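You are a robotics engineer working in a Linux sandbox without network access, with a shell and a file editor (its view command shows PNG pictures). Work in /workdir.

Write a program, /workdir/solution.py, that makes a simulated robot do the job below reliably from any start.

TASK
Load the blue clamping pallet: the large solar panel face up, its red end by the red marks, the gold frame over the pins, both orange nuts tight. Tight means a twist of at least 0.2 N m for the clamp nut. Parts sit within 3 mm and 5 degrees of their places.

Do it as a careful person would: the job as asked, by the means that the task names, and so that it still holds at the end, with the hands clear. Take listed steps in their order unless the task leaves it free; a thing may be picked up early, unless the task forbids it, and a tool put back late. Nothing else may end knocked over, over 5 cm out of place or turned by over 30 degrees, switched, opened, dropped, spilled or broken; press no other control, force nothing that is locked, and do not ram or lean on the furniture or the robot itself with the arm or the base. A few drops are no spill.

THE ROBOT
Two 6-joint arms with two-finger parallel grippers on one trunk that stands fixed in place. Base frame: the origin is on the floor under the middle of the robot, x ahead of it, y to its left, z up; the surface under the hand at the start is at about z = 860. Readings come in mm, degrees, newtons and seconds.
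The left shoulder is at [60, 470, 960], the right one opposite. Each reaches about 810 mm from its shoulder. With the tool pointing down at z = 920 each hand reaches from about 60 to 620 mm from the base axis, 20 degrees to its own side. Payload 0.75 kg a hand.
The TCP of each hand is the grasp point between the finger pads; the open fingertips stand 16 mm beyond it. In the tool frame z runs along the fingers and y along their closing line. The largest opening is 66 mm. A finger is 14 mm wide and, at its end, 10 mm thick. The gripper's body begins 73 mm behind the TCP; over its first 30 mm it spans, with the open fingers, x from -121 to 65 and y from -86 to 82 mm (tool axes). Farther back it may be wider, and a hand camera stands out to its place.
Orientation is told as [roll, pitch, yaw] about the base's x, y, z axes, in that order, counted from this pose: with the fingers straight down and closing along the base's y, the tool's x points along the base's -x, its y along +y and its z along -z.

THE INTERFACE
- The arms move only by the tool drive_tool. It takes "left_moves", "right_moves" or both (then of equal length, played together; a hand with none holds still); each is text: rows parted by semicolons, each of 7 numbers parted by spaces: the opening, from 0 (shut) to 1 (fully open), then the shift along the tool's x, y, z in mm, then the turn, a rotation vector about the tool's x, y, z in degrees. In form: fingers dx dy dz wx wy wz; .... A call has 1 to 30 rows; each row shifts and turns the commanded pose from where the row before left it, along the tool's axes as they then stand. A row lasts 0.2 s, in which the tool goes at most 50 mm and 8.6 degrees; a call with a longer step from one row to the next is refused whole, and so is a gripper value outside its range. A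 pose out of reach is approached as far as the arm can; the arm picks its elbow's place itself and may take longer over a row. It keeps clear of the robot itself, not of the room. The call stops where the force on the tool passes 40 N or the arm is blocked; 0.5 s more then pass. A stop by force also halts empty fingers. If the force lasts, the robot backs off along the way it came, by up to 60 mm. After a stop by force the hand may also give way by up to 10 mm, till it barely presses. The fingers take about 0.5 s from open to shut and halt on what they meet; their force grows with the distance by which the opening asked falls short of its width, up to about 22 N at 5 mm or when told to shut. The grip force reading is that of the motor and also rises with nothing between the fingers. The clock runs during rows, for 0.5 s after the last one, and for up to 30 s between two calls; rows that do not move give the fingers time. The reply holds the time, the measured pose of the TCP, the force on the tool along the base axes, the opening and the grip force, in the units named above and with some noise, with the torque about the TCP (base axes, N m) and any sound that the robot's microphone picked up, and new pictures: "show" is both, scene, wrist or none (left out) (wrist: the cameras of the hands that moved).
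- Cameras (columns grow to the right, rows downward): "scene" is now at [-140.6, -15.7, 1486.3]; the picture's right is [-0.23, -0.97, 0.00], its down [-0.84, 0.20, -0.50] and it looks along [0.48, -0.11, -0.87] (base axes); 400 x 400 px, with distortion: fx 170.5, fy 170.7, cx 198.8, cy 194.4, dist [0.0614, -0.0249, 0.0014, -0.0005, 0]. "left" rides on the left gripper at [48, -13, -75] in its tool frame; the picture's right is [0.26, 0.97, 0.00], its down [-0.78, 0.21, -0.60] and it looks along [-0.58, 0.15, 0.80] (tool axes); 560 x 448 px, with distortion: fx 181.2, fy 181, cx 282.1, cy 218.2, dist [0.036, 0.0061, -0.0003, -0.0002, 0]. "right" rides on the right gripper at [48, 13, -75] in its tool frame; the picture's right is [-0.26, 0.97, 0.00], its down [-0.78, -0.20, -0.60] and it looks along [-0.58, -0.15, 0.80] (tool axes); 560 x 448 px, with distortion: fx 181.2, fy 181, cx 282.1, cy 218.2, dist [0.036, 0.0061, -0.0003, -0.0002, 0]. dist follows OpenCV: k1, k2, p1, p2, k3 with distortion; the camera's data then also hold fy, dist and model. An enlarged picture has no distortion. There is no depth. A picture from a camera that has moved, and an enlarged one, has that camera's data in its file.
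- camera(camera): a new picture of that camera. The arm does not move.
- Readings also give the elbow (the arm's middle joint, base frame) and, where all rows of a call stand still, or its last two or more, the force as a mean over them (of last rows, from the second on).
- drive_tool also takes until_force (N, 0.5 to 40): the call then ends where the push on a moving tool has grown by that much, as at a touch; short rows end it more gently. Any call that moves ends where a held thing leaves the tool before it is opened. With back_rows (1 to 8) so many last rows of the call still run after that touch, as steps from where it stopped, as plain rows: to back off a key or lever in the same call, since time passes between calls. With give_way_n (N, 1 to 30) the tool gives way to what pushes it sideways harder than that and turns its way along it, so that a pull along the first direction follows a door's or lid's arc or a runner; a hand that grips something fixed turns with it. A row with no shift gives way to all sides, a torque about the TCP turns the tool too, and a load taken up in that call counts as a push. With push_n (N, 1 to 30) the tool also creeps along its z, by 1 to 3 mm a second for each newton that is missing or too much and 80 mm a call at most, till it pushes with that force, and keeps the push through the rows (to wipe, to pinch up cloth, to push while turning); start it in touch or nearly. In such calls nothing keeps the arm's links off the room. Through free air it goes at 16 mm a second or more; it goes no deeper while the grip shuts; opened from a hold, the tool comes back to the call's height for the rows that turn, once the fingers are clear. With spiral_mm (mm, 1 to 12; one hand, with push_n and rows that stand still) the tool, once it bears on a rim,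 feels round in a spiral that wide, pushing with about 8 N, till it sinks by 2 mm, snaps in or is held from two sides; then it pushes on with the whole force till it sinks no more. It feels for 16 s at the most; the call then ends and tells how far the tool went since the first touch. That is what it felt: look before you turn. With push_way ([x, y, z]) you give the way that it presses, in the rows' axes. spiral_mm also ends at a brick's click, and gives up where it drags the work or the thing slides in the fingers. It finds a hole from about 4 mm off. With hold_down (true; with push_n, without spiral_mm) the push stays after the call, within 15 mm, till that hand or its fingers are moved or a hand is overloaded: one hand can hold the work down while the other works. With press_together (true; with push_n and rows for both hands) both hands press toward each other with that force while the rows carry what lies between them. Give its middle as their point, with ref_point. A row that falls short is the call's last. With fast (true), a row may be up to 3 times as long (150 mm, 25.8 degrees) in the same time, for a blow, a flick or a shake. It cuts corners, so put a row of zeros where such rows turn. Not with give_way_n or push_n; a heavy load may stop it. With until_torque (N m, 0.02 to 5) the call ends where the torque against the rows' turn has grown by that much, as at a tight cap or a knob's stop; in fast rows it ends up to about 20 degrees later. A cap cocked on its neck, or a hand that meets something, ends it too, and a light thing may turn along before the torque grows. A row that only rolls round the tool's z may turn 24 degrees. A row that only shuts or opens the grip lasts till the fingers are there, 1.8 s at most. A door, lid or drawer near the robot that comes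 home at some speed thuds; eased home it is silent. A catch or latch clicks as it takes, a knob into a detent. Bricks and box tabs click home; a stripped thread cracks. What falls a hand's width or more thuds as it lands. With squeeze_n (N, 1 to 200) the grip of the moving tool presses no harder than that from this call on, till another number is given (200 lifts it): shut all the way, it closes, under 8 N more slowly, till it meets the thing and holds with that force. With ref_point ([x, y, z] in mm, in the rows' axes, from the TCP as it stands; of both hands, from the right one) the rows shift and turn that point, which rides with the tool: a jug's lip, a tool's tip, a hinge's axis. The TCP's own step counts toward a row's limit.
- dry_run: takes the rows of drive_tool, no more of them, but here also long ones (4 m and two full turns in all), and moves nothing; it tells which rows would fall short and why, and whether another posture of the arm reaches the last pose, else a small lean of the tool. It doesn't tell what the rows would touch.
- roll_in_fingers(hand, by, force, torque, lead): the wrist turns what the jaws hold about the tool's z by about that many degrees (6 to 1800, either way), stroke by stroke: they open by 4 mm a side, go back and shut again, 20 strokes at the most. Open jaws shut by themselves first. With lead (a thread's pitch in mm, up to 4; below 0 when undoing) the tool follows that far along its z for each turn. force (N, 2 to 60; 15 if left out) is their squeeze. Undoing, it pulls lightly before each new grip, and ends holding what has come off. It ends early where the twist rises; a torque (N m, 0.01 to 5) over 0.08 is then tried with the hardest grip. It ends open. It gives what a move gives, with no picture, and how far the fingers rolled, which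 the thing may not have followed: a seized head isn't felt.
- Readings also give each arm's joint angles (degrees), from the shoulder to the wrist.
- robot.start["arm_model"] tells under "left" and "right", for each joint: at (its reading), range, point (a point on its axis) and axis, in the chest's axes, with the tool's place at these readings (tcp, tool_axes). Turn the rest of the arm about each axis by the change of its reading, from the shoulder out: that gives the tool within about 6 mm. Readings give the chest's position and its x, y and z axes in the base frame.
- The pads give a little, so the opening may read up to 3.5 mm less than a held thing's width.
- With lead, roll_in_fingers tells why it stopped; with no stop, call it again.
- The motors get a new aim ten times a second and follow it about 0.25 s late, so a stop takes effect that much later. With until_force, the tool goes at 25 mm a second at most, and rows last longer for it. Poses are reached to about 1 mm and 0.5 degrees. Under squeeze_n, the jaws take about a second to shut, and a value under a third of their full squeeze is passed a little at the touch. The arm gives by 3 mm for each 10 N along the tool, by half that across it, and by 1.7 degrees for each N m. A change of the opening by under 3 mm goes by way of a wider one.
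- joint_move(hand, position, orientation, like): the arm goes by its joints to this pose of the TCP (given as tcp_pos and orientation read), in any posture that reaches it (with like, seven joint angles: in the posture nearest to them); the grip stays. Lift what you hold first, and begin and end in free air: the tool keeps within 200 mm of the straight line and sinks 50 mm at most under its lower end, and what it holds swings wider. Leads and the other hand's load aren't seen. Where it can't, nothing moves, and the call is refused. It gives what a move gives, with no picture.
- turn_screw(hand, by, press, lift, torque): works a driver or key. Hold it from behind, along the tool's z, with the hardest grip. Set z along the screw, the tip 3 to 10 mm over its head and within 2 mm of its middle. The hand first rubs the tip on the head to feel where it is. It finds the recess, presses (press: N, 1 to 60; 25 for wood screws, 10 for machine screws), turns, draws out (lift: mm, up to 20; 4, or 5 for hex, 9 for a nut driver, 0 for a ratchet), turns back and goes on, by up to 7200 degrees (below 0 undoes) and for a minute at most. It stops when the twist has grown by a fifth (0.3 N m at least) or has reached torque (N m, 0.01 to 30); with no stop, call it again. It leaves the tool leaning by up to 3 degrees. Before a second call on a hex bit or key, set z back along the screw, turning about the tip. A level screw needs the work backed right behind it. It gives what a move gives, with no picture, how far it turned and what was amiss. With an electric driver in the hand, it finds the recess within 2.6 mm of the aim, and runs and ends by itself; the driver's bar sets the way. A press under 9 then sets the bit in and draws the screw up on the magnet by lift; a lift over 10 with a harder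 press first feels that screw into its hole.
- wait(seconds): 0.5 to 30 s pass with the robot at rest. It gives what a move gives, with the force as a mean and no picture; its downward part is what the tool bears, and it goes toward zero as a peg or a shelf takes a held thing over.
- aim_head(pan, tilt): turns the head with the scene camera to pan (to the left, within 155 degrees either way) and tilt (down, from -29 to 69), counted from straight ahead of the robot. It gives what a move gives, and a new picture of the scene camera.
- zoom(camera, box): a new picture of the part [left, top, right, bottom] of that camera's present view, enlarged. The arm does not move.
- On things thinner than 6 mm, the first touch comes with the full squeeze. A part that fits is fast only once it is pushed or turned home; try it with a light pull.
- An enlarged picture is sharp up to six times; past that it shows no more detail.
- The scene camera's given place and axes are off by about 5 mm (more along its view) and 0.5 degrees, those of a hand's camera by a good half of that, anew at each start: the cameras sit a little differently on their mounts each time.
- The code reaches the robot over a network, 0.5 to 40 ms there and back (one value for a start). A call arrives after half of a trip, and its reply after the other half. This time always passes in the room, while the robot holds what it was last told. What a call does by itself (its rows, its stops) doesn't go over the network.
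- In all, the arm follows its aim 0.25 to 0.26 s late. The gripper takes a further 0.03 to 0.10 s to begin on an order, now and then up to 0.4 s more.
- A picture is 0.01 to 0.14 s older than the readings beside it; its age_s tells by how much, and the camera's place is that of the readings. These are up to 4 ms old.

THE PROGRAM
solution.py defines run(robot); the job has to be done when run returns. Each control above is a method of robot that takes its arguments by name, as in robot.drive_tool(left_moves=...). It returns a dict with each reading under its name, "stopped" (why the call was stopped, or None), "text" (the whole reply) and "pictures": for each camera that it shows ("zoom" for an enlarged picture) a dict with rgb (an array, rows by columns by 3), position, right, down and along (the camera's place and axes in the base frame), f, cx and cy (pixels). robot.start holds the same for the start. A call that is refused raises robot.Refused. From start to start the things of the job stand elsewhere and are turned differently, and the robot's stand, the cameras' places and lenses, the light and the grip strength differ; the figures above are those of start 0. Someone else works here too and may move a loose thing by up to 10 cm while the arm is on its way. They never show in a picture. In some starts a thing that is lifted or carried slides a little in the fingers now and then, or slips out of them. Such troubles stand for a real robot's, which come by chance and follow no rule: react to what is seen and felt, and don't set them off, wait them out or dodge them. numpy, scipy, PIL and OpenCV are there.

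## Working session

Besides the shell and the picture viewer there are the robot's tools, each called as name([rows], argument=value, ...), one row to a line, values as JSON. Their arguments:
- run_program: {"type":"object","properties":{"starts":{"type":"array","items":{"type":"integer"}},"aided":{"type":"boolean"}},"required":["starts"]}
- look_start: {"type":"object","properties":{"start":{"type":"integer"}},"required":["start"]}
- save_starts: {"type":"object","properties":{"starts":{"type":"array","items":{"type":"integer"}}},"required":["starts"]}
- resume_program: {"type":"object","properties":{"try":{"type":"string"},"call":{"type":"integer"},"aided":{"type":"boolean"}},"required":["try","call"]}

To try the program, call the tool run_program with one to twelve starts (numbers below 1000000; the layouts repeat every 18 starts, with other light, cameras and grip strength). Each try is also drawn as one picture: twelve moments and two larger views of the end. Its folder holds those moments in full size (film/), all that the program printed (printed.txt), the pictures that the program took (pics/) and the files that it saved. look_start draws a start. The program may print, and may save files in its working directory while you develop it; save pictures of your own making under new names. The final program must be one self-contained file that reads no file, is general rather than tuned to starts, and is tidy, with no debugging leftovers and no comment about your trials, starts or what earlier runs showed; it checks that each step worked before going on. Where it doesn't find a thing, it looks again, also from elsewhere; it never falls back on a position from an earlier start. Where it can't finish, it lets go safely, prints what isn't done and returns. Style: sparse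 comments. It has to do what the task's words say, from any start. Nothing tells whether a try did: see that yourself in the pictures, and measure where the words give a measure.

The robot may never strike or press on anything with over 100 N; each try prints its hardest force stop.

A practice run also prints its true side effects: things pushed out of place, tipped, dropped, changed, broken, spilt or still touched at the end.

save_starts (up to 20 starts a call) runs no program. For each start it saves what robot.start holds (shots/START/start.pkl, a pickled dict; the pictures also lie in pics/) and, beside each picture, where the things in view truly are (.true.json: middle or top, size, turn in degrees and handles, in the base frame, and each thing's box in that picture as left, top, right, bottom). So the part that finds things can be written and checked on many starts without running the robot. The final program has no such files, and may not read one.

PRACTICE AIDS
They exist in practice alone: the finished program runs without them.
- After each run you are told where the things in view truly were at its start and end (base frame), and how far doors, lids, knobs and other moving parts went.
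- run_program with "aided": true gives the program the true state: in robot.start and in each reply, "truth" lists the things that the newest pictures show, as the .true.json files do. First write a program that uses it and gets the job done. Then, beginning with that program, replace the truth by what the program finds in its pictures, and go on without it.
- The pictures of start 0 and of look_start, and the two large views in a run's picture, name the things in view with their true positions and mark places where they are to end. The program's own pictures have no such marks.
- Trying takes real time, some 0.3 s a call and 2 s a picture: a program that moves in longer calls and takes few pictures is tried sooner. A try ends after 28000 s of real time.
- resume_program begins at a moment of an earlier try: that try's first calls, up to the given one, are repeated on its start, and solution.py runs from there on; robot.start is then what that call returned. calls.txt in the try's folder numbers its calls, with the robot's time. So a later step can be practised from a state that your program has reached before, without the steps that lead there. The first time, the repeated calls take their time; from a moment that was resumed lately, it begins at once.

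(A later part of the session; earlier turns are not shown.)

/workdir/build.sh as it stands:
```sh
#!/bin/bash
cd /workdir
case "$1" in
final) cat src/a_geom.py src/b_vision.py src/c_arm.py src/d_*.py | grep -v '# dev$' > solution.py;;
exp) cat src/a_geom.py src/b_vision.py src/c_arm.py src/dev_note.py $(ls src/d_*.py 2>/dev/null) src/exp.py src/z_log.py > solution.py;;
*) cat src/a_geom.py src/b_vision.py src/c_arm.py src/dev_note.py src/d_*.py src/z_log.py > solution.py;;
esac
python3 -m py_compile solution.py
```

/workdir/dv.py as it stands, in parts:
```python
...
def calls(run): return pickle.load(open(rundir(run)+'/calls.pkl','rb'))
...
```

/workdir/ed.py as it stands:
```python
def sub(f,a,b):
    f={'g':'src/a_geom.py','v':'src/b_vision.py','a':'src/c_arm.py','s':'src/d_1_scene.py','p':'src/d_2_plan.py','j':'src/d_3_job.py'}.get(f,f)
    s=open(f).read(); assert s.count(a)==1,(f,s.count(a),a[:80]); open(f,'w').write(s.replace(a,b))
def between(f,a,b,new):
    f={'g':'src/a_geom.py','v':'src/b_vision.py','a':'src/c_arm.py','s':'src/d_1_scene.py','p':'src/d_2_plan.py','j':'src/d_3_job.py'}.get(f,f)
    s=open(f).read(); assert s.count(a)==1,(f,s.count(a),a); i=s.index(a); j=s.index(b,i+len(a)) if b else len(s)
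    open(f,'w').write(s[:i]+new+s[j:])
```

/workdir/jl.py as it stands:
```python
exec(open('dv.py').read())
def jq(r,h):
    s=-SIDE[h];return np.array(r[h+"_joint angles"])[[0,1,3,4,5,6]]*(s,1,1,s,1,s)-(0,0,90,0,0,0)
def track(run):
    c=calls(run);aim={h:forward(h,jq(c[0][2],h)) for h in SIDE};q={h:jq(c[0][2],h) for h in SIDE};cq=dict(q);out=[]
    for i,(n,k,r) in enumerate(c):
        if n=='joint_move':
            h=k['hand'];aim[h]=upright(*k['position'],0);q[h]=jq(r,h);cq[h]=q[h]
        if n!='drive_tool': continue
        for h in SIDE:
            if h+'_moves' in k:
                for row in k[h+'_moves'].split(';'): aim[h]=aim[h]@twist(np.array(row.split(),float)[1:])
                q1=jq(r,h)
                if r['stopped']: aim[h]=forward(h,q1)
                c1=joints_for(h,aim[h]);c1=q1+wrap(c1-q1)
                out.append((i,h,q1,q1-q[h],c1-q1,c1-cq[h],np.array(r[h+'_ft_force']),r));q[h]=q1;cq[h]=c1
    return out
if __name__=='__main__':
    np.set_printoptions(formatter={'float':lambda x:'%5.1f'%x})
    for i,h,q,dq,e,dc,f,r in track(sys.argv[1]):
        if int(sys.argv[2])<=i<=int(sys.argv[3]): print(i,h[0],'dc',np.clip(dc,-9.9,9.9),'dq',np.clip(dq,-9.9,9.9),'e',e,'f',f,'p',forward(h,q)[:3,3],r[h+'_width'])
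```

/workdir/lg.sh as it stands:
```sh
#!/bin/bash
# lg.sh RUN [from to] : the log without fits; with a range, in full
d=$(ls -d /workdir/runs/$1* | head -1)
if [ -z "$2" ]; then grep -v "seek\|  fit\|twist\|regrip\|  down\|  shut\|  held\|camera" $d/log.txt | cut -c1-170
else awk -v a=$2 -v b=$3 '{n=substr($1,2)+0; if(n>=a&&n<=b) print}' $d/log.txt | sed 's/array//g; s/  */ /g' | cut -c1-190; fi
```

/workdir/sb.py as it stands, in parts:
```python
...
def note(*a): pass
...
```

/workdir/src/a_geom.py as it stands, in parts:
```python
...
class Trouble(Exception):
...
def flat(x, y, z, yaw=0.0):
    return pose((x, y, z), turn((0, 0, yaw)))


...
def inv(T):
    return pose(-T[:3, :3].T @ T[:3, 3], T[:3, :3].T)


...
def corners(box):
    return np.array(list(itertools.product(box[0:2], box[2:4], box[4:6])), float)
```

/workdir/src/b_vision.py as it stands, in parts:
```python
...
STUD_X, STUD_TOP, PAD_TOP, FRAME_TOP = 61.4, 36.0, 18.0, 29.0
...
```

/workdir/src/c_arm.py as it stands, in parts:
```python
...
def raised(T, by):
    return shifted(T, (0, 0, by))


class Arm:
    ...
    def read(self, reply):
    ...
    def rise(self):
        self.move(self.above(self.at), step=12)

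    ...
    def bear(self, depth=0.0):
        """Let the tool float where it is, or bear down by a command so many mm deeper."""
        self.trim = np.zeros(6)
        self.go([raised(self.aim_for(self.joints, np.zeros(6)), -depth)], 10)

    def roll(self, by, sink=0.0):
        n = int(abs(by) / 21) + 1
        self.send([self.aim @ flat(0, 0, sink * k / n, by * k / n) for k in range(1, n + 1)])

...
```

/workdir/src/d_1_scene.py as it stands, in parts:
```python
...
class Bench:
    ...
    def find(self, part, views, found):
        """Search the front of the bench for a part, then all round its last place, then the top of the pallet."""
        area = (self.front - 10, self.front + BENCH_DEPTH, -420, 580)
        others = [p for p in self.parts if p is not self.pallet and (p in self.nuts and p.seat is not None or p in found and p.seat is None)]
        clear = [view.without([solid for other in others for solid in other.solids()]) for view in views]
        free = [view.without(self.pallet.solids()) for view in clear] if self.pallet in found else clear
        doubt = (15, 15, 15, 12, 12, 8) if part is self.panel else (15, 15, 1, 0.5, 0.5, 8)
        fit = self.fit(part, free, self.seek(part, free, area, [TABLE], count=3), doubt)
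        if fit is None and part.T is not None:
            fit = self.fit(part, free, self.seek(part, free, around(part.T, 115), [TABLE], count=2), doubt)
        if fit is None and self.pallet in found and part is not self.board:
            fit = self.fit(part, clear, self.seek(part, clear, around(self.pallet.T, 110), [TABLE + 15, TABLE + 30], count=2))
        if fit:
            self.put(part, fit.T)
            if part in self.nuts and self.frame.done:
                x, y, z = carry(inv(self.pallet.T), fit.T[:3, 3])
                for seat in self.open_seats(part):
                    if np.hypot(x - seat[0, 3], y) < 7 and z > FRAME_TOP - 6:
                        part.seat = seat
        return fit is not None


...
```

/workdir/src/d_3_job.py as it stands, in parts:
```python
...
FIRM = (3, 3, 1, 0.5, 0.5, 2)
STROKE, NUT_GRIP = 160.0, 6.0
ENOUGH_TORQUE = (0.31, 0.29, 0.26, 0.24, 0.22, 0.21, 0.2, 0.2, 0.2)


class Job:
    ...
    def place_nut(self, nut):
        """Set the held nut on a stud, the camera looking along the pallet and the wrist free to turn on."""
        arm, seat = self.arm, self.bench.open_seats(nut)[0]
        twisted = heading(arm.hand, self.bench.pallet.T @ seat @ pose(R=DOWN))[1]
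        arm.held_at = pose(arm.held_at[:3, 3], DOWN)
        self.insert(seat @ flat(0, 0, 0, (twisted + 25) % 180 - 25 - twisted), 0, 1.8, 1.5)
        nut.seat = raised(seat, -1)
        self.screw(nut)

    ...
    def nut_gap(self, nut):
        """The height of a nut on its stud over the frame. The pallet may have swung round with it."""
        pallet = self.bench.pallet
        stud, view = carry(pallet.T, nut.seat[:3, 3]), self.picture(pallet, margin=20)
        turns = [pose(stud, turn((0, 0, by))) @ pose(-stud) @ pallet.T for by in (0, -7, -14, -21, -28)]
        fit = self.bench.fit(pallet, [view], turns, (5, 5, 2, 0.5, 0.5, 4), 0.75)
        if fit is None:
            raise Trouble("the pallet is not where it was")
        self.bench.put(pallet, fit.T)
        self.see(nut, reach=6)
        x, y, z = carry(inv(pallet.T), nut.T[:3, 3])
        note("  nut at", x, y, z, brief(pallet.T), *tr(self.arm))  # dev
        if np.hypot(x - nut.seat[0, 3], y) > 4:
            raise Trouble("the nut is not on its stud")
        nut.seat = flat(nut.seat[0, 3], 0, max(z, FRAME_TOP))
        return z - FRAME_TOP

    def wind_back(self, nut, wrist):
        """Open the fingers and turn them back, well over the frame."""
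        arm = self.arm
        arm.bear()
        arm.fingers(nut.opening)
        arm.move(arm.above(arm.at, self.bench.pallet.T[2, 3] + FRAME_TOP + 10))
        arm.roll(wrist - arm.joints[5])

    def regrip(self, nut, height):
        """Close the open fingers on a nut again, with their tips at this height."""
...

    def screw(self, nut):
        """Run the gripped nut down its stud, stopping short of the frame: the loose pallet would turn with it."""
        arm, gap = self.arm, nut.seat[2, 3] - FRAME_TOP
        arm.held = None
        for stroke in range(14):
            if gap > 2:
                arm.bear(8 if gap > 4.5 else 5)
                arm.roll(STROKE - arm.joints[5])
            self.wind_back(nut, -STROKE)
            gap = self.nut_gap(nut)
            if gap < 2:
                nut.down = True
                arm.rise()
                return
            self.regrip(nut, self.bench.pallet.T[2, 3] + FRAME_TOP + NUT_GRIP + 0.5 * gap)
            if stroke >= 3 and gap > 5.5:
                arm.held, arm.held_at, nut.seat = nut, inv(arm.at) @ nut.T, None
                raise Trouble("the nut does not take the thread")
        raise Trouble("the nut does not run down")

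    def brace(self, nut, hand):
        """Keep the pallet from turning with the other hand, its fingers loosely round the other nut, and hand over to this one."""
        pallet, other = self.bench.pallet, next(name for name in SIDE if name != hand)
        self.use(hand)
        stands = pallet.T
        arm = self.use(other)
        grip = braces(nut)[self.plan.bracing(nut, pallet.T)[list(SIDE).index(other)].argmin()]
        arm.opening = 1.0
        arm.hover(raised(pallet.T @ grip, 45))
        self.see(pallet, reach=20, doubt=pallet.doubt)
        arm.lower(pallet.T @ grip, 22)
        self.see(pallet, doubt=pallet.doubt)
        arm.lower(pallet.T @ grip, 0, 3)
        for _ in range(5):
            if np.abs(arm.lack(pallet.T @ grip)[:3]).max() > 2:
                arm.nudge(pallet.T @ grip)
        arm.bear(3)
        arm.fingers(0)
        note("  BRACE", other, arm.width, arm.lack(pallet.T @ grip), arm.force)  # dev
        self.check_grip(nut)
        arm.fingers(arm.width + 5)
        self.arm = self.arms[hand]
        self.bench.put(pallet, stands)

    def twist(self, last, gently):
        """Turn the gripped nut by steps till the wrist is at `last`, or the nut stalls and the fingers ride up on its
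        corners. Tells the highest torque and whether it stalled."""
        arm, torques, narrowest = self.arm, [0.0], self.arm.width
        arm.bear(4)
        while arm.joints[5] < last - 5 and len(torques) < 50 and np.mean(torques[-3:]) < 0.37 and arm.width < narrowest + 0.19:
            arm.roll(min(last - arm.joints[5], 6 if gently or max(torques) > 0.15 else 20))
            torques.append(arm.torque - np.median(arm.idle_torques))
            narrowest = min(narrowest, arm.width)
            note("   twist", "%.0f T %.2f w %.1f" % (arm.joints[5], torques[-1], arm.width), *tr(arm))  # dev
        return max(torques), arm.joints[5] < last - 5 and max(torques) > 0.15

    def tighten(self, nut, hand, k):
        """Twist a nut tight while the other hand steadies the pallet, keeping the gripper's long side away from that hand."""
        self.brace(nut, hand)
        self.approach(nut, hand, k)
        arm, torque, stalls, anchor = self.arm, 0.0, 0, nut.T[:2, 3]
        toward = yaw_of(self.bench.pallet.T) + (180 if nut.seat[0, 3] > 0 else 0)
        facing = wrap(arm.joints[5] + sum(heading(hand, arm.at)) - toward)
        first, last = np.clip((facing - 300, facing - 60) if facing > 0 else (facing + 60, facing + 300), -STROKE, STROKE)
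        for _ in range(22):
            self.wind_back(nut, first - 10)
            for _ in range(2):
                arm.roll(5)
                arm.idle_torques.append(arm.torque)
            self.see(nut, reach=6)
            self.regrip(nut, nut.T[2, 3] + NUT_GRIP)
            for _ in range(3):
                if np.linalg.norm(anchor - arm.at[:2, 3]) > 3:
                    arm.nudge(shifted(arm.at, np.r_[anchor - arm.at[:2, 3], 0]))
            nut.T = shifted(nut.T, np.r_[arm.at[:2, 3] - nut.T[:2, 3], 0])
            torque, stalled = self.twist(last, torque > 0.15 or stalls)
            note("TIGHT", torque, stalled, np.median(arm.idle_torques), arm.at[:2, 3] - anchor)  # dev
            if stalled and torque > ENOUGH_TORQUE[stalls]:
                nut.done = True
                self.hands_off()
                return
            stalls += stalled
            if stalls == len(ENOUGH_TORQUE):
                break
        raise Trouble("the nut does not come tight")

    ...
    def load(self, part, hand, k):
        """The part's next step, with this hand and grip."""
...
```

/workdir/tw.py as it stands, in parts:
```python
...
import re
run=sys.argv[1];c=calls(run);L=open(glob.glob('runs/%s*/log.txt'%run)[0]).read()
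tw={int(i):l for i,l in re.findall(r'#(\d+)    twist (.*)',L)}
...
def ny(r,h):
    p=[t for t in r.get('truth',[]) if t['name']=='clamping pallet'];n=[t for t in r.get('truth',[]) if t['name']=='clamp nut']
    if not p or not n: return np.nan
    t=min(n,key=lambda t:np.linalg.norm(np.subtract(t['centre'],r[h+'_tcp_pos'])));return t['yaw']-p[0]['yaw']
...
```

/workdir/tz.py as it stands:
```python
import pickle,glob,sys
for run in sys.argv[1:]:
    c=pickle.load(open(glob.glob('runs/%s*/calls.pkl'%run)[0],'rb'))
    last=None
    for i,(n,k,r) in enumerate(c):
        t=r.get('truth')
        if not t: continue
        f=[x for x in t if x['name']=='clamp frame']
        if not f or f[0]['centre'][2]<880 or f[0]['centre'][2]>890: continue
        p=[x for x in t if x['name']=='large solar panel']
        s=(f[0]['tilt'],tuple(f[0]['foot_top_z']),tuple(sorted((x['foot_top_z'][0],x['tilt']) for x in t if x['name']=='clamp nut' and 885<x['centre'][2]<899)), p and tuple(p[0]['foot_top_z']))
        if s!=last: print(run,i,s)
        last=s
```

```bash
cd /workdir && for r in 042_start44 042_start27 042_start31 042_start40 042_start34 042_start37 041_start20 041_start23 041_start36; do echo == $r; grep -h "nut at" runs/$r/log.txt | python3 -c "
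import sys,re
out=[];last=None
for l in sys.stdin:
    m=re.match(r'#(\d+)\s+nut at (\S+) (\S+) (\S+)',l);x,z=float(m[2]),float(m[4])
    t=re.findall(r'\((\d+)\.0, (-?\d+)\.0\)',l)
    if last is not None and x*last<0: out.append('\n')
    last=x;out.append('%.1f%s'%(z-29,[(int(a)-896,int(b)) for a,b in t][0 if len(t)==1 else slice(None)] if t else ''))
print(' '.join(out).replace(', ',','))
"; done
```

```text
== 042_start44
3.7(5,55) 2.9(4,98) 3.0(3,141) 1.7(2,-179) 
 4.9[(2,-179),(5,-77)] 3.7[(2,-179),(4,-36)] 2.4[(2,-178),(3,7)] 2.3[(2,-179),(2,44)] 1.8[(2,-179),(1,86)]
== 042_start27
3.9(5,-85) 3.4(4,-44) 2.4(3,1) 1.1(2,40) 
 4.9[(2,40),(5,109)] 4.4[(2,40),(4,148)] 2.8[(2,40),(3,-169)] 2.2[(2,40),(2,-128)] 0.9[(2,40),(1,-88)]
== 042_start31
5.1(5,-172) 3.5(4,-131) 2.7(3,-89) 2.0(2,-48) 0.8(2,-7) 
 4.7[(2,-7),(5,-123)] 4.2[(2,-7),(4,-83)] 3.2[(2,-7),(3,-39)] 2.6[(2,-7),(2,-1)] 0.6[(2,-7),(1,40)]
== 042_start40
5.5(5,10) 4.9(4,51) 3.9(3,95) 3.3(2,135) 2.4(1,176) 1.2(1,-143) 
 4.8[(1,-142),(5,109)] 3.7[(1,-143),(4,150)] 3.3[(1,-143),(3,-169)] 1.7[(1,-143),(2,-128)]
== 042_start34
4.5(5,-43) 4.0(4,-2) 2.7(3,40) 2.0(2,80) 1.2(2,124) 
 4.2[(5,174),(2,124)] 3.9[(4,-146),(2,123)] 2.4[(3,-104),(2,123)] 0.9[(2,-64),(2,123)]
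== 042_start37
4.5(5,124) 3.5(4,168) 2.8(3,-149) 1.9(2,122) 
 5.1[(2,123),(5,-157)] 3.6[(2,123),(4,-115)] 2.8[(2,122),(3,-73)] 1.7[(2,123),(2,-32)]
== 041_start20
4.9(5,7) 2.8(4,48) 1.0(3,89) 
 5.2[(5,-148),(3,88)] 4.2[(4,-106),(3,89)] 4.1[(3,-66),(3,89)] 3.1[(2,-26),(3,89)] 2.3[(1,16),(3,89)] 1.6[(1,56),(3,89)]
== 041_start23
4.7(5,27) 4.0(4,68) 2.7(3,111) 3.0(2,150) 1.2(1,-169) 
 5.1[(1,-168),(5,141)] 4.1[(1,-168),(4,-176)] 2.6[(1,-168),(3,-136)] 2.7[(1,-169),(2,-96)] 1.4[(1,-168),(1,-52)]
== 041_start36
4.9(5,-165) 4.3(4,-124) 2.9(3,-84) 1.6(2,-42) 
 4.5[(5,100),(2,-42)] 4.4[(4,140),(2,-42)] 3.3[(3,-180),(2,-43)] 2.7[(2,-139),(2,-43)] 1.7[(1,-98),(2,-42)]
```

```bash
cd /workdir && python3 tz.py 042_start31 | tail -32 | cut -c12-150; ./lg.sh 042_start31 826 852 | cut -c1-150; python3 - <<'EOF'
import pickle
c=pickle.load(open('/workdir/runs/042_start31/calls.pkl','rb'))
for i in range(700,940):
    r=c[i][2]
    for k in r:
        if 'sound' in k or 'heard' in k: print(i,k,r[k])
print([l for l in c[835][2]['text'].splitlines()][:30])
EOF
```

```text
 174 (1, (881.0, 890.0), (), (878.0, 881.0))
 175 (1, (881.0, 889.0), (), (878.0, 881.0))
 180 (0, (881.0, 889.0), (), (878.0, 881.0))
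 298 (0, (881.0, 889.0), ((891.0, 0),), (878.0, 881.0))
 362 (1, (881.0, 890.0), ((891.0, 1),), (878.0, 882.0))
 367 (0, (881.0, 889.0), ((891.0, 0),), (878.0, 881.0))
 414 (0, (881.0, 889.0), ((891.0, 0), (891.0, 0)), (878.0, 881.0))
 426 (0, (881.0, 889.0), ((890.0, 0), (891.0, 0)), (878.0, 881.0))
 459 (0, (881.0, 889.0), ((890.0, 0), (890.0, 0)), (878.0, 881.0))
 460 (0, (881.0, 889.0), ((890.0, 0), (891.0, 0)), (878.0, 881.0))
 525 (0, (881.0, 889.0), ((889.0, 0), (891.0, 0)), (878.0, 881.0))
 585 (0, (880.0, 890.0), ((889.0, 0), (891.0, 0)), (878.0, 881.0))
 586 (1, (880.0, 890.0), ((889.0, 0), (891.0, 0)), (878.0, 881.0))
 587 (1, (880.0, 890.0), ((888.0, 0), (891.0, 0)), (878.0, 882.0))
 592 (1, (880.0, 891.0), ((888.0, 0), (891.0, 0)), (878.0, 882.0))
 637 (1, (880.0, 890.0), ((888.0, 1), (891.0, 0)), (878.0, 882.0))
 638 (1, (880.0, 891.0), ((888.0, 0), (891.0, 0)), (878.0, 882.0))
 680 (1, (880.0, 890.0), ((888.0, 1), (891.0, 0)), (878.0, 882.0))
 683 (1, (880.0, 891.0), ((888.0, 1), (891.0, 0)), (878.0, 882.0))
 750 (1, (880.0, 891.0), ((888.0, 1), (890.0, 0)), (878.0, 882.0))
 756 (1, (880.0, 890.0), ((888.0, 1), (890.0, 0)), (878.0, 882.0))
 848 (1, (880.0, 890.0), ((888.0, 0), (890.0, 0)), (878.0, 882.0))
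 864 (1, (880.0, 890.0), ((888.0, 0), (890.0, 0)), (878.0, 881.0))
 865 (1, (880.0, 890.0), ((888.0, 0), (890.0, 0)), (878.0, 882.0))
 866 (1, (880.0, 890.0), ((888.0, 0), (890.0, 0)), (878.0, 881.0))
 868 (1, (880.0, 890.0), ((888.0, 0), (889.0, 0)), (878.0, 881.0))
 882 (0, (880.0, 890.0), ((888.0, 0), (889.0, 0)), (878.0, 881.0))
 891 (0, (880.0, 889.0), ((888.0, 0), (889.0, 0)), (878.0, 881.0))
 893 (0, (880.0, 890.0), ((888.0, 0), (889.0, 0)), (878.0, 881.0))
 894 (0, (880.0, 889.0), ((888.0, 0), (889.0, 0)), (878.0, 881.0))
 933 (0, (881.0, 889.0), ((888.0, 0), (889.0, 0)), (878.0, 881.0))
 945 (0, (881.0, 889.0), ((889.0, 0), (889.0, 0)), (878.0, 881.0))
#826 twist -54 T 0.35 w 24.0 ('true', [356.0, 76.0, 878.0], 79.0) (897.0, 122.0) (895.0, -83.0)
#827 twist -48 T 0.31 w 24.0 ('true', [356.0, 76.0, 878.0], 79.0) (897.0, 117.0) (895.0, -83.0)
#828 twist -42 T 0.32 w 24.0 ('true', [356.0, 76.0, 878.0], 79.0) (897.0, 111.0) (895.0, -84.0)
#829 twist -36 T 0.36 w 24.0 ('true', [356.0, 76.0, 878.0], 79.0) (897.0, 105.0) (896.0, -84.0)
#830 twist -30 T 0.36 w 24.0 ('true', [357.0, 76.0, 878.0], 78.0) (897.0, 100.0) (895.0, -83.0)
#831 twist -24 T 0.35 w 24.0 ('true', [356.0, 76.0, 878.0], 78.0) (897.0, 95.0) (895.0, -83.0)
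#832 twist -17 T 0.34 w 24.0 ('true', [356.0, 76.0, 878.0], 78.0) (897.0, 89.0) (896.0, -83.0)
#832 TIGHT 0.36 False 0.04 [ 2.24 -2.51]
#839 seek nut [(0.87, ([374.32, 126.36, 28.46, 0. ]))]
#839 fit nut 131 118 0.82 [373.07 128.64 28.1 -0. -0.44 0.87] [0.14 0.17 0.33 0.2 0.2 0.2 ]
#841 regrip [-0.85 0.15 -0.91 0.17 0.13 -0.21]
#846 twist -156 T 0.22 w 24.1 ('true', [356.0, 76.0, 878.0], 79.0) (897.0, 88.0) (896.0, -83.0)
#847 twist -150 T 0.15 w 23.8 ('true', [356.0, 76.0, 878.0], 79.0) (897.0, 87.0) (896.0, -83.0)
#848 twist -143 T 0.03 w 23.5 ('true', [356.0, 76.0, 878.0], 79.0) (897.0, 87.0) (895.0, -83.0)
#849 twist -137 T 0.09 w 23.4 ('true', [356.0, 76.0, 878.0], 79.0) (897.0, 84.0) (895.0, -83.0)
#850 twist -132 T 0.15 w 23.4 ('true', [356.0, 77.0, 878.0], 79.0) (897.0, 79.0) (895.0, -83.0)
#851 twist -125 T 0.08 w 23.4 ('true', [356.0, 76.0, 878.0], 79.0) (897.0, 73.0) (895.0, -83.0)
#852 twist -119 T 0.08 w 23.4 ('true', [356.0, 77.0, 878.0], 79.0) (897.0, 67.0) (895.0, -83.0)
['clock: 813.1', 'left_tcp_pos: [371.6, 140.2, 914.5]', 'left_orientation: [2.0, 0.7, -30.9]', 'left_ft_force: [-0.4, -0.5, -5.3]', 'left_wrist_torque: [-0.11, -0.19, 0.03]', 'left_width: 37.7', 'left_gripper_force: 0.1', 'left_joint angles: [47.4, 23.4, 0.0, 85.5, -1.9, 72.4, 17.0]', 'left_elbow: [178.3, 343.8, 1212.2]', 'right_tcp_pos: [341.1, 9.0, 902.8]', 'right_orientation: [-1.3, -52.2, 84.7]', 'right_ft_force: [-1.0, 0.6, -0.6]', 'right_wrist_torque: [0.0, 0.02, 0.01]', 'right_width: 29.3', 'right_gripper_force: 0.3', 'right_joint angles: [50.9, 24.6, 0.0, 102.8, 78.6, 25.4, -99.7]', 'right_elbow: [171.3, -330.8, 1206.6]', "left joints allow a turn about the tool's z of: [190.0, -150.0]", 'chest position: [-0.3, -0.2, 959.8]', 'chest axes: [[1.0, 0.0, 0.0], [0.0, 1.0, 0.0], [0.0, 0.0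, 1.0]]', 'head pan, tilt: [0.0, 50.0]']
```

```bash
cd /workdir && cat > tn.py <<'EOF'
# tn.py RUN..: for each nut, the gap at which the thread must have begun, from the truth's rounded heights and the wrist's turns
exec(open('jl.py').read().split("if __name__")[0])
import re
for run in sys.argv[1:]:
    c=calls(run);L=open(glob.glob('runs/%s*/log.txt'%run)[0]).read()
    ats=[(int(m[1]),float(m[2]),float(m[3])-29) for m in re.finditer(r'#(\d+)\s+nut at (\S+) \S+ (\S+)',L)]
    tk=track(run)
    for sign in (1,-1):
        mine=[a for a in ats if a[1]*sign>0]
        if not mine: continue
        first,lastc=mine[0][0],mine[-1][0]
        tot=0;lo,hi=-9,99;est=[];strokes=[];start=max(i for i,h,q,dq,e,dc,f,r in tk if i<first and dq[5]>60 and r[h+'_width']<26)
        for i,h,q,dq,e,dc,f,r in tk:
            if start<=i<=lastc and r[h+'_width']<26 and dq[5]>30:
                tot+=dq[5];strokes.append(int(dq[5]))
            if start<=i<=lastc:
                ns=[t for t in r.get('truth',[]) if t['name']=='clamp nut' and np.linalg.norm(np.subtract(t['centre'],r[h+'_tcp_pos'])[:2])<30]
                for t in ns:
                    g=t['centre'][2]-896+tot/360;lo=max(lo,g-.5);hi=min(hi,g+.5)
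            for a in mine:
                if a[0]-3<=i<a[0] and (not est or est[-1][0]!=a[0]): est.append((a[0],a[2]+tot/360))
        print(run,sign,strokes,'true start %.2f..%.2f'%(lo,hi),'seen',np.round([e for _,e in est],1))
EOF
python3 tn.py 042_start44 042_start27 042_start31 042_start40 042_start34 042_start37 041_start20 041_start23 041_start36 041_start31 040_start18 040_start5
```

```text
042_start44 1 [291, 319, 318, 318] true start 5.31..5.96 seen [4.5 4.6 5.6 5.2]
042_start44 -1 [272, 318, 318, 318, 318] true start 5.26..5.79 seen [5.7 5.4 4.9 5.7 6.1]
042_start27 1 [284, 317, 318, 319] true start 5.29..5.94 seen [4.7 5.1 4.9 4.6]
042_start27 -1 [267, 319, 319, 319, 319] true start 5.24..5.79 seen [5.6 6.  5.3 5.6 5.2]
042_start31 1 [245, 318, 318, 318, 318] true start 5.72..5.84 seen [5.8 5.  5.2 5.4 5. ]
042_start31 -1 [258, 319, 318, 318, 319] true start 5.22..5.76 seen [5.4 5.8 5.7 6.  4.8]
042_start40 1 [278, 318, 318, 318, 318, 318] true start 5.70..5.81 seen [6.2 6.5 6.5 6.8 6.8 6.4]
042_start40 -1 [264, 319, 319, 319] true start 5.23..5.90 seen [5.6 5.3 5.8 5.1]
042_start34 1 [247, 319, 318, 319, 318] true start 5.73..5.84 seen [5.2 5.6 5.1 5.4 5.5]
042_start34 -1 [232, 318, 318, 319] true start 5.15..5.80 seen [4.8 5.4 4.8 4.3]
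042_start37 1 [282, 318, 318, 318, 130] true start 5.30..5.94 seen [5.2 5.2 5.3 5.7]
042_start37 -1 [268, 318, 319, 319] true start 5.25..5.91 seen [5.9 5.3 5.4 5.1]
041_start20 1 [250, 318, 319] true start 5.19..5.97 seen [5.6 4.4 3.5]
041_start20 -1 [263, 319, 318, 318, 318, 319] true start 5.66..5.78 seen [5.9 5.9 6.6 6.5 6.6 6.7]
041_start23 1 [289, 318, 318, 318, 319] true start 5.96..5.84 seen [5.5 5.7 5.2 6.5 5.6]
041_start23 -1 [276, 318, 319, 319, 318] true start 5.27..5.81 seen [5.9 5.8 5.2 6.2 5.8]
041_start36 1 [260, 319, 319, 319] true start 5.22..5.88 seen [5.6 5.9 5.4 4.9]
041_start36 -1 [271, 319, 319, 319, 319] true start 5.26..5.80 seen [5.3 6.1 5.8 6.2 6. ]
041_start31 1 [245, 318, 318, 318, 319] true start 5.18..5.72 seen [5.8 5.8 5.7 5.9 5.9]
041_start31 -1 [258, 319, 319, 319] true start 5.22..5.88 seen [5.5 5.3 5.2 5.1]
040_start18 1 [245, 319, 319, 318] true start 5.18..5.84 seen [6.6 5.9 4.9 4.6 4.1]
040_start18 -1 [258, 319, 319, 319, 319] true start 5.22..5.77 seen [5.  6.3 4.8 5.6 4.9]
040_start5 1 [289, 318, 318, 267, 318, 65, 152, 318, 319, 318, 319, 197, 198] true start 35.85..-24.30 seen [5.5 4.3 4.3 5.3 5.1 9.4]
040_start5 -1 [152, 318, 319, 318, 319] true start 7.58..5.47 seen [5.3 4.4 5.6 4.9 5.7 4.9]
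```

```bash
cd /workdir && python3 - <<'EOF'
from ed import *
sub('j','''STROKE, NUT_GRIP = 160.0, 6.0
''','''STROKE, NUT_GRIP = 160.0, 6.0
PITCH, LEAD_IN, NUT_CLEARANCE = 1.0, 1.25, 0.25
''')
sub('j','nut.seat = raised(seat, -1)','nut.seat = raised(seat, -LEAD_IN)')
sub('j','''        nut.seat = flat(nut.seat[0, 3], 0, max(z, FRAME_TOP))
''','')
between('j','    def screw(self, nut):','    def brace(','''    def screw(self, nut):
        """Run the gripped nut down its stud by counted turns. It stops just short of the frame, which thus stays level,
        and the loose pallet does not turn with it."""
        arm, gap, snug = self.arm, nut.seat[2, 3] - FRAME_TOP, False
        arm.held = None
        for stroke in range(14):
            arm.bear(8 if gap > 4.5 else 5)
            while gap > NUT_CLEARANCE + 0.02 and arm.joints[5] < STROKE - 5 and not snug:
                by = min(STROKE - arm.joints[5], 360 * (gap - NUT_CLEARANCE) / PITCH, 360 if gap > 2.5 else 40)
                gap -= PITCH * by / 360
                nut.seat = flat(nut.seat[0, 3], 0, FRAME_TOP + gap)
                arm.roll(by)
                snug = gap < 2.5 and arm.torque > 0.19
                note("   run", gap, arm.torque) if gap < 2.5 else 0  # dev
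            self.wind_back(nut, -STROKE)
            gap = max(gap, self.nut_gap(nut) - 1.6)
            if gap < NUT_CLEARANCE + 0.1 or snug and gap < 2.5:
                nut.down = True
                arm.rise()
                return
            self.regrip(nut, self.bench.pallet.T[2, 3] + FRAME_TOP + NUT_GRIP + 0.5 * gap)
            if stroke >= 4 and gap > 3.2:
                arm.held, arm.held_at, nut.seat = nut, inv(arm.at) @ nut.T, None
                raise Trouble("the nut does not take the thread")
        raise Trouble("the nut does not run down")

''')
sub('s','''                        part.seat = seat
''','''                        part.seat = flat(seat[0, 3], 0, FRAME_TOP)
''')
sub('j','''        corners. Tells the highest torque and whether it stalled."""''','''        corners. Tells the torque that it bore and whether it stalled."""''')
sub('j','''        return max(torques), arm.joints[5] < last - 5 and max(torques) > 0.15
''','''        stalled = arm.joints[5] < last - 5 and max(torques) > 0.15
        return np.median(torques[-3:]) if stalled and len(torques) > 5 else max(torques), stalled
''')
sub('j','for _ in range(22):','for _ in range(18):')
EOF
./build.sh
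./lg.sh 042_start40 | grep -v "  off\|nut at\|TIGHT\|   run" | head -90
```

```text
#20 front 388.0
#26 USE right [ 0.   -0.18  0.13  0.76  1.26 -2.93] [0.31 0.45 0.86 0.19 0.48 0.49] [ 545.81    0.57   -0.23 -124.18    0.03    0.08]
#30 TAKE panel right 297 [ 16.     0.     3.5   46.59  -0.   173.87]
#54 TROUBLE the panel is not where it was
#54 LAY [ 453.     52.56    3.61 -120.93    0.      0.  ]
#102 USE left [ 0.02  0.31 -0.4   1.25 -1.74  2.54] [0.31 0.45 0.86 0.19 0.48 0.47] [ 562.52   -1.52    0.04 -124.22    0.14    0.01]
#109 USE right [ 0.   -0.11  0.24  0.74  1.28 -2.93] [0.31 0.45 0.86 0.16 0.46 0.49] [ 546.57    0.17    1.19 -124.24   -0.18   -0.01]
#109 TAKE panel right 297 [ 16.     0.     3.5   46.59  -0.   173.87]
#145   stands 0.0
#165 TROUBLE the right arm does not follow
#176 USE right [ 0.   -0.15 -0.02  0.79  1.36 -2.95] [0.32 0.46 0.86 0.15 0.45 0.49] [ 546.33    0.21   -0.45 -124.31   -0.09    0.11]
#179 TAKE panel right 247 [  8.     0.     3.5   46.59  -0.   173.87]
#197   stands 0.0
#223   SEATED panel [-0.93  0.19  0.74 -0.18 -0.02  0.04]
#223 PLAN frame [1231.11 2234.74  141.34]
#223 SHIFT pallet right 18 [ 545.89   -0.29 -124.35] [463.    32.56 -79.35]
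#223 TAKE pallet right 18 [ 35.     0.    15.5   46.59  -0.   173.87]
#258 PLAN frame [1368.7   105.02]
#258 SHIFT frame left 12 [570.24 170.14 179.39] [563.   322.56 284.39]
#262 USE left [ 0.01  0.23 -0.08  1.38 -2.32  2.48] [0.31 0.44 0.79 0.16 0.41 0.47] [481.47  29.92   0.33 -79.29   0.68  -0.25]
#262 TAKE frame left 12 [ 0.    0.    2.72  0.   10.    0.  ]
#296 TAKE frame left 15 [  0.     0.     3.89   0.   -20.     0.  ]
#356 TROUBLE the frame does not go into its place
#356 LAY [563.   142.56   0.16 -59.01   0.     0.  ]
#386 USE left [ 0.02  0.33 -0.35  1.42 -1.99  2.12] [0.32 0.42 0.74 0.13 0.36 0.4 ] [481.42  30.22   0.51 -78.93   1.03  -0.15]
#389 TAKE frame left 15 [  0.     0.     3.89   0.   -20.     0.  ]
#452 TROUBLE the frame does not go into its place
#452 LAY [563.   142.56   0.79 -59.05   0.    -0.  ]
#454 stopped left stopped in row 1 (left hand): the held thing left the tool; the commanded pose is now the measured one [558.08 146.35 924.05] [ 4.7 -3.8  2.7]
#465 USE left [ 0.02  0.29 -0.26  1.51 -2.06  1.97] [0.33 0.41 0.73 0.12 0.35 0.37] [482.21  30.66   0.44 -78.8    0.98  -0.15]
#468 PLAN frame [1162.95  159.54]
#468 SHIFT frame left 1 [539.62 142.78 -48.82] [553.   172.56  -3.82]
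#468 TAKE frame left 1 [-55.    0.    1.5   0.    0.    0. ]
#497 TAKE frame left 15 [  0.     0.     3.89   0.   -20.     0.  ]
#520 stopped left stopped in row 5 (left hand): the held thing left the tool; the commanded pose is now the measured one [542.6  172.31 925.82] [ 6.8 -5.2  2. ]
#520 TROUBLE the left arm was stopped: stopped in row 5 (left hand): the held thing left the tool; the commanded pose is now the measured one
#531 USE left [ 0.02  0.34 -0.29  1.53 -1.92  2.11] [0.35 0.38 0.68 0.12 0.32 0.34] [482.07  31.19   0.52 -78.99   1.02  -0.22]
#534 TAKE frame left 15 [  0.     0.     3.89   0.   -20.     0.  ]
#573   SEATED frame [-0.33 -0.06  0.77  0.41  0.03 -0.  ]
#573 PLAN nut [  37.98 3167.47]
#573 SHIFT pallet left 1 [483.29  28.92 -79.18] [ 463.    142.56 -109.18]
#573 TAKE pallet left 1 [-35.     0.    13.22   0.   -10.     0.  ]
#597 TAKE nut left 3 [ 0.  0.  5.  0.  0. 30.]
#717 TAKE nut left 3 [ 0.  0.  5.  0.  0. 30.]
#814 USE right [ 0.    0.05 -0.21  0.75  1.43 -2.67] [0.33 0.44 0.82 0.13 0.41 0.34] [ 446.76  133.32    1.1  -111.61    0.49    0.11]
#828   BRACE right 23.6 [ 0.57  0.37  1.08 -0.27  0.27 -0.36] [2.  2.  3.1]
#829 TAKE nut left 12 [  0.   0.   5.   0.   0. 120.]
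#1010 PLAN nut [43.29]
#1010 SHIFT pallet left 3 [ 463.18  135.33 -110.83] [453.   -27.44 -95.83]
#1013 USE left [ 0.02 -0.01  0.19  1.46 -2.05  2.29] [0.36 0.31 0.5  0.12 0.25 0.32] [ 461.25  134.94    0.27 -111.89    0.06   -0.25]
#1013 TAKE pallet left 3 [-35.    0.   15.5   0.  -30.    0. ]
#1042 USE right [ 0.    0.01 -0.16  0.69  1.17 -2.55] [0.33 0.42 0.75 0.13 0.37 0.34] [435.92 -31.47  -0.11 -96.06   1.01   0.4 ]
#1046 USE left [ 0.02  0.09  0.04  1.43 -2.06  2.5 ] [0.37 0.26 0.47 0.11 0.23 0.28] [452.98 -28.58   0.43 -95.26   0.31  -0.27]
#1058   BRACE left 23.9 [-1.72 -1.58  0.61 -0.02  0.39 -0.04] [-0.6  0.3  2. ]
#1059 TAKE nut right 9 [ 0.  0.  5.  0.  0. 90.]
#1120 SHIFT pallet right 18 [435.92 -31.47 -96.06] [ 553.     -7.44 -126.06]
#1123 USE right [ 0.01 -0.16  0.28  0.72  0.79 -2.53] [0.33 0.42 0.72 0.13 0.36 0.35] [437.7  -34.07   0.34 -98.42   0.53   0.59]
#1123 TAKE pallet right 18 [ 35.     0.    15.5   46.59  -0.   173.87]
#1136 TROUBLE the pallet is not where it was
#1144 SHIFT pallet right 18 [449.95 -34.1  -98.48] [ 553.     -7.44 -128.48]
#1147 USE right [ 0.01 -0.13  0.24  0.69  0.66 -2.61] [0.34 0.4  0.68 0.12 0.33 0.33] [436.54 -32.92   0.08 -98.66   0.62   0.14]
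#1147 TAKE pallet right 18 [ 35.     0.    15.5   46.59  -0.   173.87]
#1164 TROUBLE the pallet is not where it was
#1172 SHIFT pallet right 19 [448.94 -34.   -98.9 ] [ 553.     -7.44 -128.9 ]
#1175 USE right [ 0.01 -0.04  0.04  0.71  0.67 -2.54] [0.35 0.38 0.65 0.12 0.32 0.31] [437.28 -31.98   0.17 -99.33   0.44   0.14]
#1175 TAKE pallet right 19 [ 35.     0.    16.11  55.62  -0.   171.19]
#1189 TROUBLE the pallet is not where it was
#1197 SHIFT pallet right 18 [448.73 -34.12 -98.96] [ 553.     -7.44 -128.96]
#1200 USE right [ 0.01 -0.02  0.04  0.67  0.61 -2.48] [0.35 0.38 0.65 0.12 0.31 0.31] [436.84 -31.76   0.08 -99.38   0.54   0.01]
#1200 TAKE pallet right 18 [ 35.     0.    15.5   46.59  -0.   173.87]
#1214 TROUBLE the pallet is not where it was
#1222 SHIFT pallet right 19 [448.62 -34.06 -98.97] [ 553.     -7.44 -128.97]
#1225 USE right [ 0.01  0.14 -0.19  0.71  0.63 -2.52] [0.36 0.36 0.62 0.12 0.3  0.29] [437.81 -31.93   0.56 -99.51   0.28   0.24]
#1225 TAKE pallet right 19 [ 35.     0.    16.11  55.62  -0.   171.19]
#1242 TROUBLE the pallet is not where it was
#1250 SHIFT pallet right 18 [449.66 -34.12 -98.64] [ 553.     -7.44 -128.64]
#1253 USE right [ 0.01  0.35 -0.49  0.69  0.74 -2.47] [0.36 0.34 0.57 0.12 0.28 0.28] [438.62 -30.84   0.71 -98.97   0.52  -0.1 ]
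#1253 TAKE pallet right 18 [ 35.     0.    15.5   46.59  -0.   173.87]
#1270 TROUBLE the pallet is not where it was
#1278 SHIFT pallet right 19 [448.71 -33.72 -98.77] [ 553.     -7.44 -128.77]
#1281 USE right [ 0.01  0.43 -0.69  0.68  0.76 -2.5 ] [0.37 0.33 0.56 0.12 0.28 0.28] [438.99 -29.46   0.17 -99.21   0.37  -0.05]
#1281 TAKE pallet right 19 [ 35.     0.    16.11  55.62  -0.   171.19]
#1299 TROUBLE the pallet is not where it was
The pallet is loaded and both nuts are tight.
```

```bash
cd /workdir && ./lg.sh 042_start40 27 54 | cut -c1-160; ./lg.sh 042_start40 1123 1136 | cut -c1-160; cat show.py
```

```text
#28 seek panel [(0.63, ([ 454.2 , -205.82, 2.1 , -16.97]))]
#28 seek panel [(0.63, ([ 454.2 , -205.82, 0. , -16.97])), (0.75, ([ 452.2 , -209.82, 10. , -16.97])), (0.78, ([ 448.2 , -213.82, 20. , -16.97])), (0.62, ([ 446
#28 fit panel 4 398 0.87 [ 452.01 -209.69 11.41 -20.75 -11.95 -0.7 ] [0.03 0.11 0.27 0.43 0.57 0.14]
#29 fit panel 5 398 0.87 [ 452.35 -209.34 11.42 -20.69 -12.01 -0.72] [0.03 0.1 0.25 0.41 0.54 0.13]
#30 seek board [(0.67, ([ 504.38, -210.96, 0. , -86.01]))]
#30 fit board 6 209 0.76 [ 497.25 -212.16 3.22 -88.57 -1.77 -0.02] [0.13 0.23 0.4 0.19 0.43 0.2 ]
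#30 TAKE panel right 297 [ 16. 0. 3.5 46.59 -0. 173.87]
#32 seek panel [(0.61, ([ 459.35, -210.34, 11.42, -16.69]))]
#32 fit panel 7 250 1.0 [ 451.13 -209.48 10.63 -20.91 -12.58 -0.44] [0.22 0.04 0.19 0.55 0.21 0.09]
#41 fit panel 8 232 0.95 [ 451.76 -210. 10.9 -20.95 -12.51 -0.49] [0.13 0.02 0.09 0.28 0.11 0.05]
#46 fit panel 9 182 0.94 [ 451.2 -210.3 10.23 -20.93 -12.34 -0.41] [0.14 0.03 0.09 0.25 0.1 0.06]
#50 down [-1.39 0.48 4.24 0.11 0.17 0.24] [4.7 2. 1.6]
#53 shut 48.8 [6.3 2.5 5.9] [-0.32 0.58 3.63 0.01 -0. -0.07]
#54 seek panel [(0.01, ([ 459.2 , -214.3 , 10.23, -16.93]))]
#54 fit panel 10 74 0.43 [ 450.69 -210.92 11.17 -21.18 -12.03 0.24] [0.34 0.04 0.22 0.64 0.21 0.09]
#54 TROUBLE the panel is not where it was
#54 LAY [ 453. 52.56 3.61 -120.93 0. 0. ]
#1123 fit pallet 205 506 0.98 [437.62 -34.15 0.47 -98.4 0.58 0.64] [0.18 0.1 0.22 0.18 0.17 0.07]
#1123 USE right [ 0.01 -0.16 0.28 0.72 0.79 -2.53] [0.33 0.42 0.72 0.13 0.36 0.35] [437.7 -34.07 0.34 -98.42 0.53 0.59]
#1123 TAKE pallet right 18 [ 35. 0. 15.5 46.59 -0. 173.87]
#1125 seek pallet [(0.59, ([438.7 , -35.07, 0.34, -98.42]))]
#1125 fit pallet 206 462 0.74 [439.21 -32.79 -0.52 -98.45 0.51 0.08] [0.15 0.07 0.13 0.21 0.12 0.07]
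#1128 fit pallet 207 443 0.69 [440.31 -33.5 0.09 -98.41 -0.25 0.3 ] [0.11 0.06 0.09 0.16 0.09 0.05]
#1131 fit pallet 208 343 0.69 [439.8 -32.93 -0.81 -98.64 -0.32 -0.05] [0.17 0.06 0.11 0.14 0.11 0.06]
#1133 down [ 1.24 -0.71 0.61 -0.05 -0.13 -0.1 ] [1.2 1.5 4.3]
#1135 shut 58.0 [-2.4 -3.8 2.5] [ 1.14 -0.09 1.33 0.09 -0.11 0.03]
#1136 seek pallet [(0.1, ([437.8 , -38.93, -0.81, -98.64]))]
#1136 fit pallet 209 192 0.43 [438.2 -38.34 -0.02 -99.01 -0.75 -0.34] [0.11 0.1 0.14 0.2 0.14 0.11]
#1136 TROUBLE the pallet is not where it was
exec(open('/workdir/dv.py').read())
vs=views(sys.argv[1]);raw='raw' in sys.argv
ims=[]
for k in [int(a) for a in sys.argv[2:] if a!='raw']:
    v=vs[k];im=up(v.pic['rgb'][...,::-1] if raw else draw(v,[(eval(n),T,h) for n,T,h in v.d['fits']]))
    cv2.putText(im,str(k),(5,20),0,.7,(0,0,255),2);ims.append(im)
mont(ims,'/workdir/tmp/a.png',min(3,len(ims)) if len(ims)!=4 else 2)
```

```bash
cd /workdir && python3 show.py 042_start40 9 10 208 209
```

```text
(no output)
```

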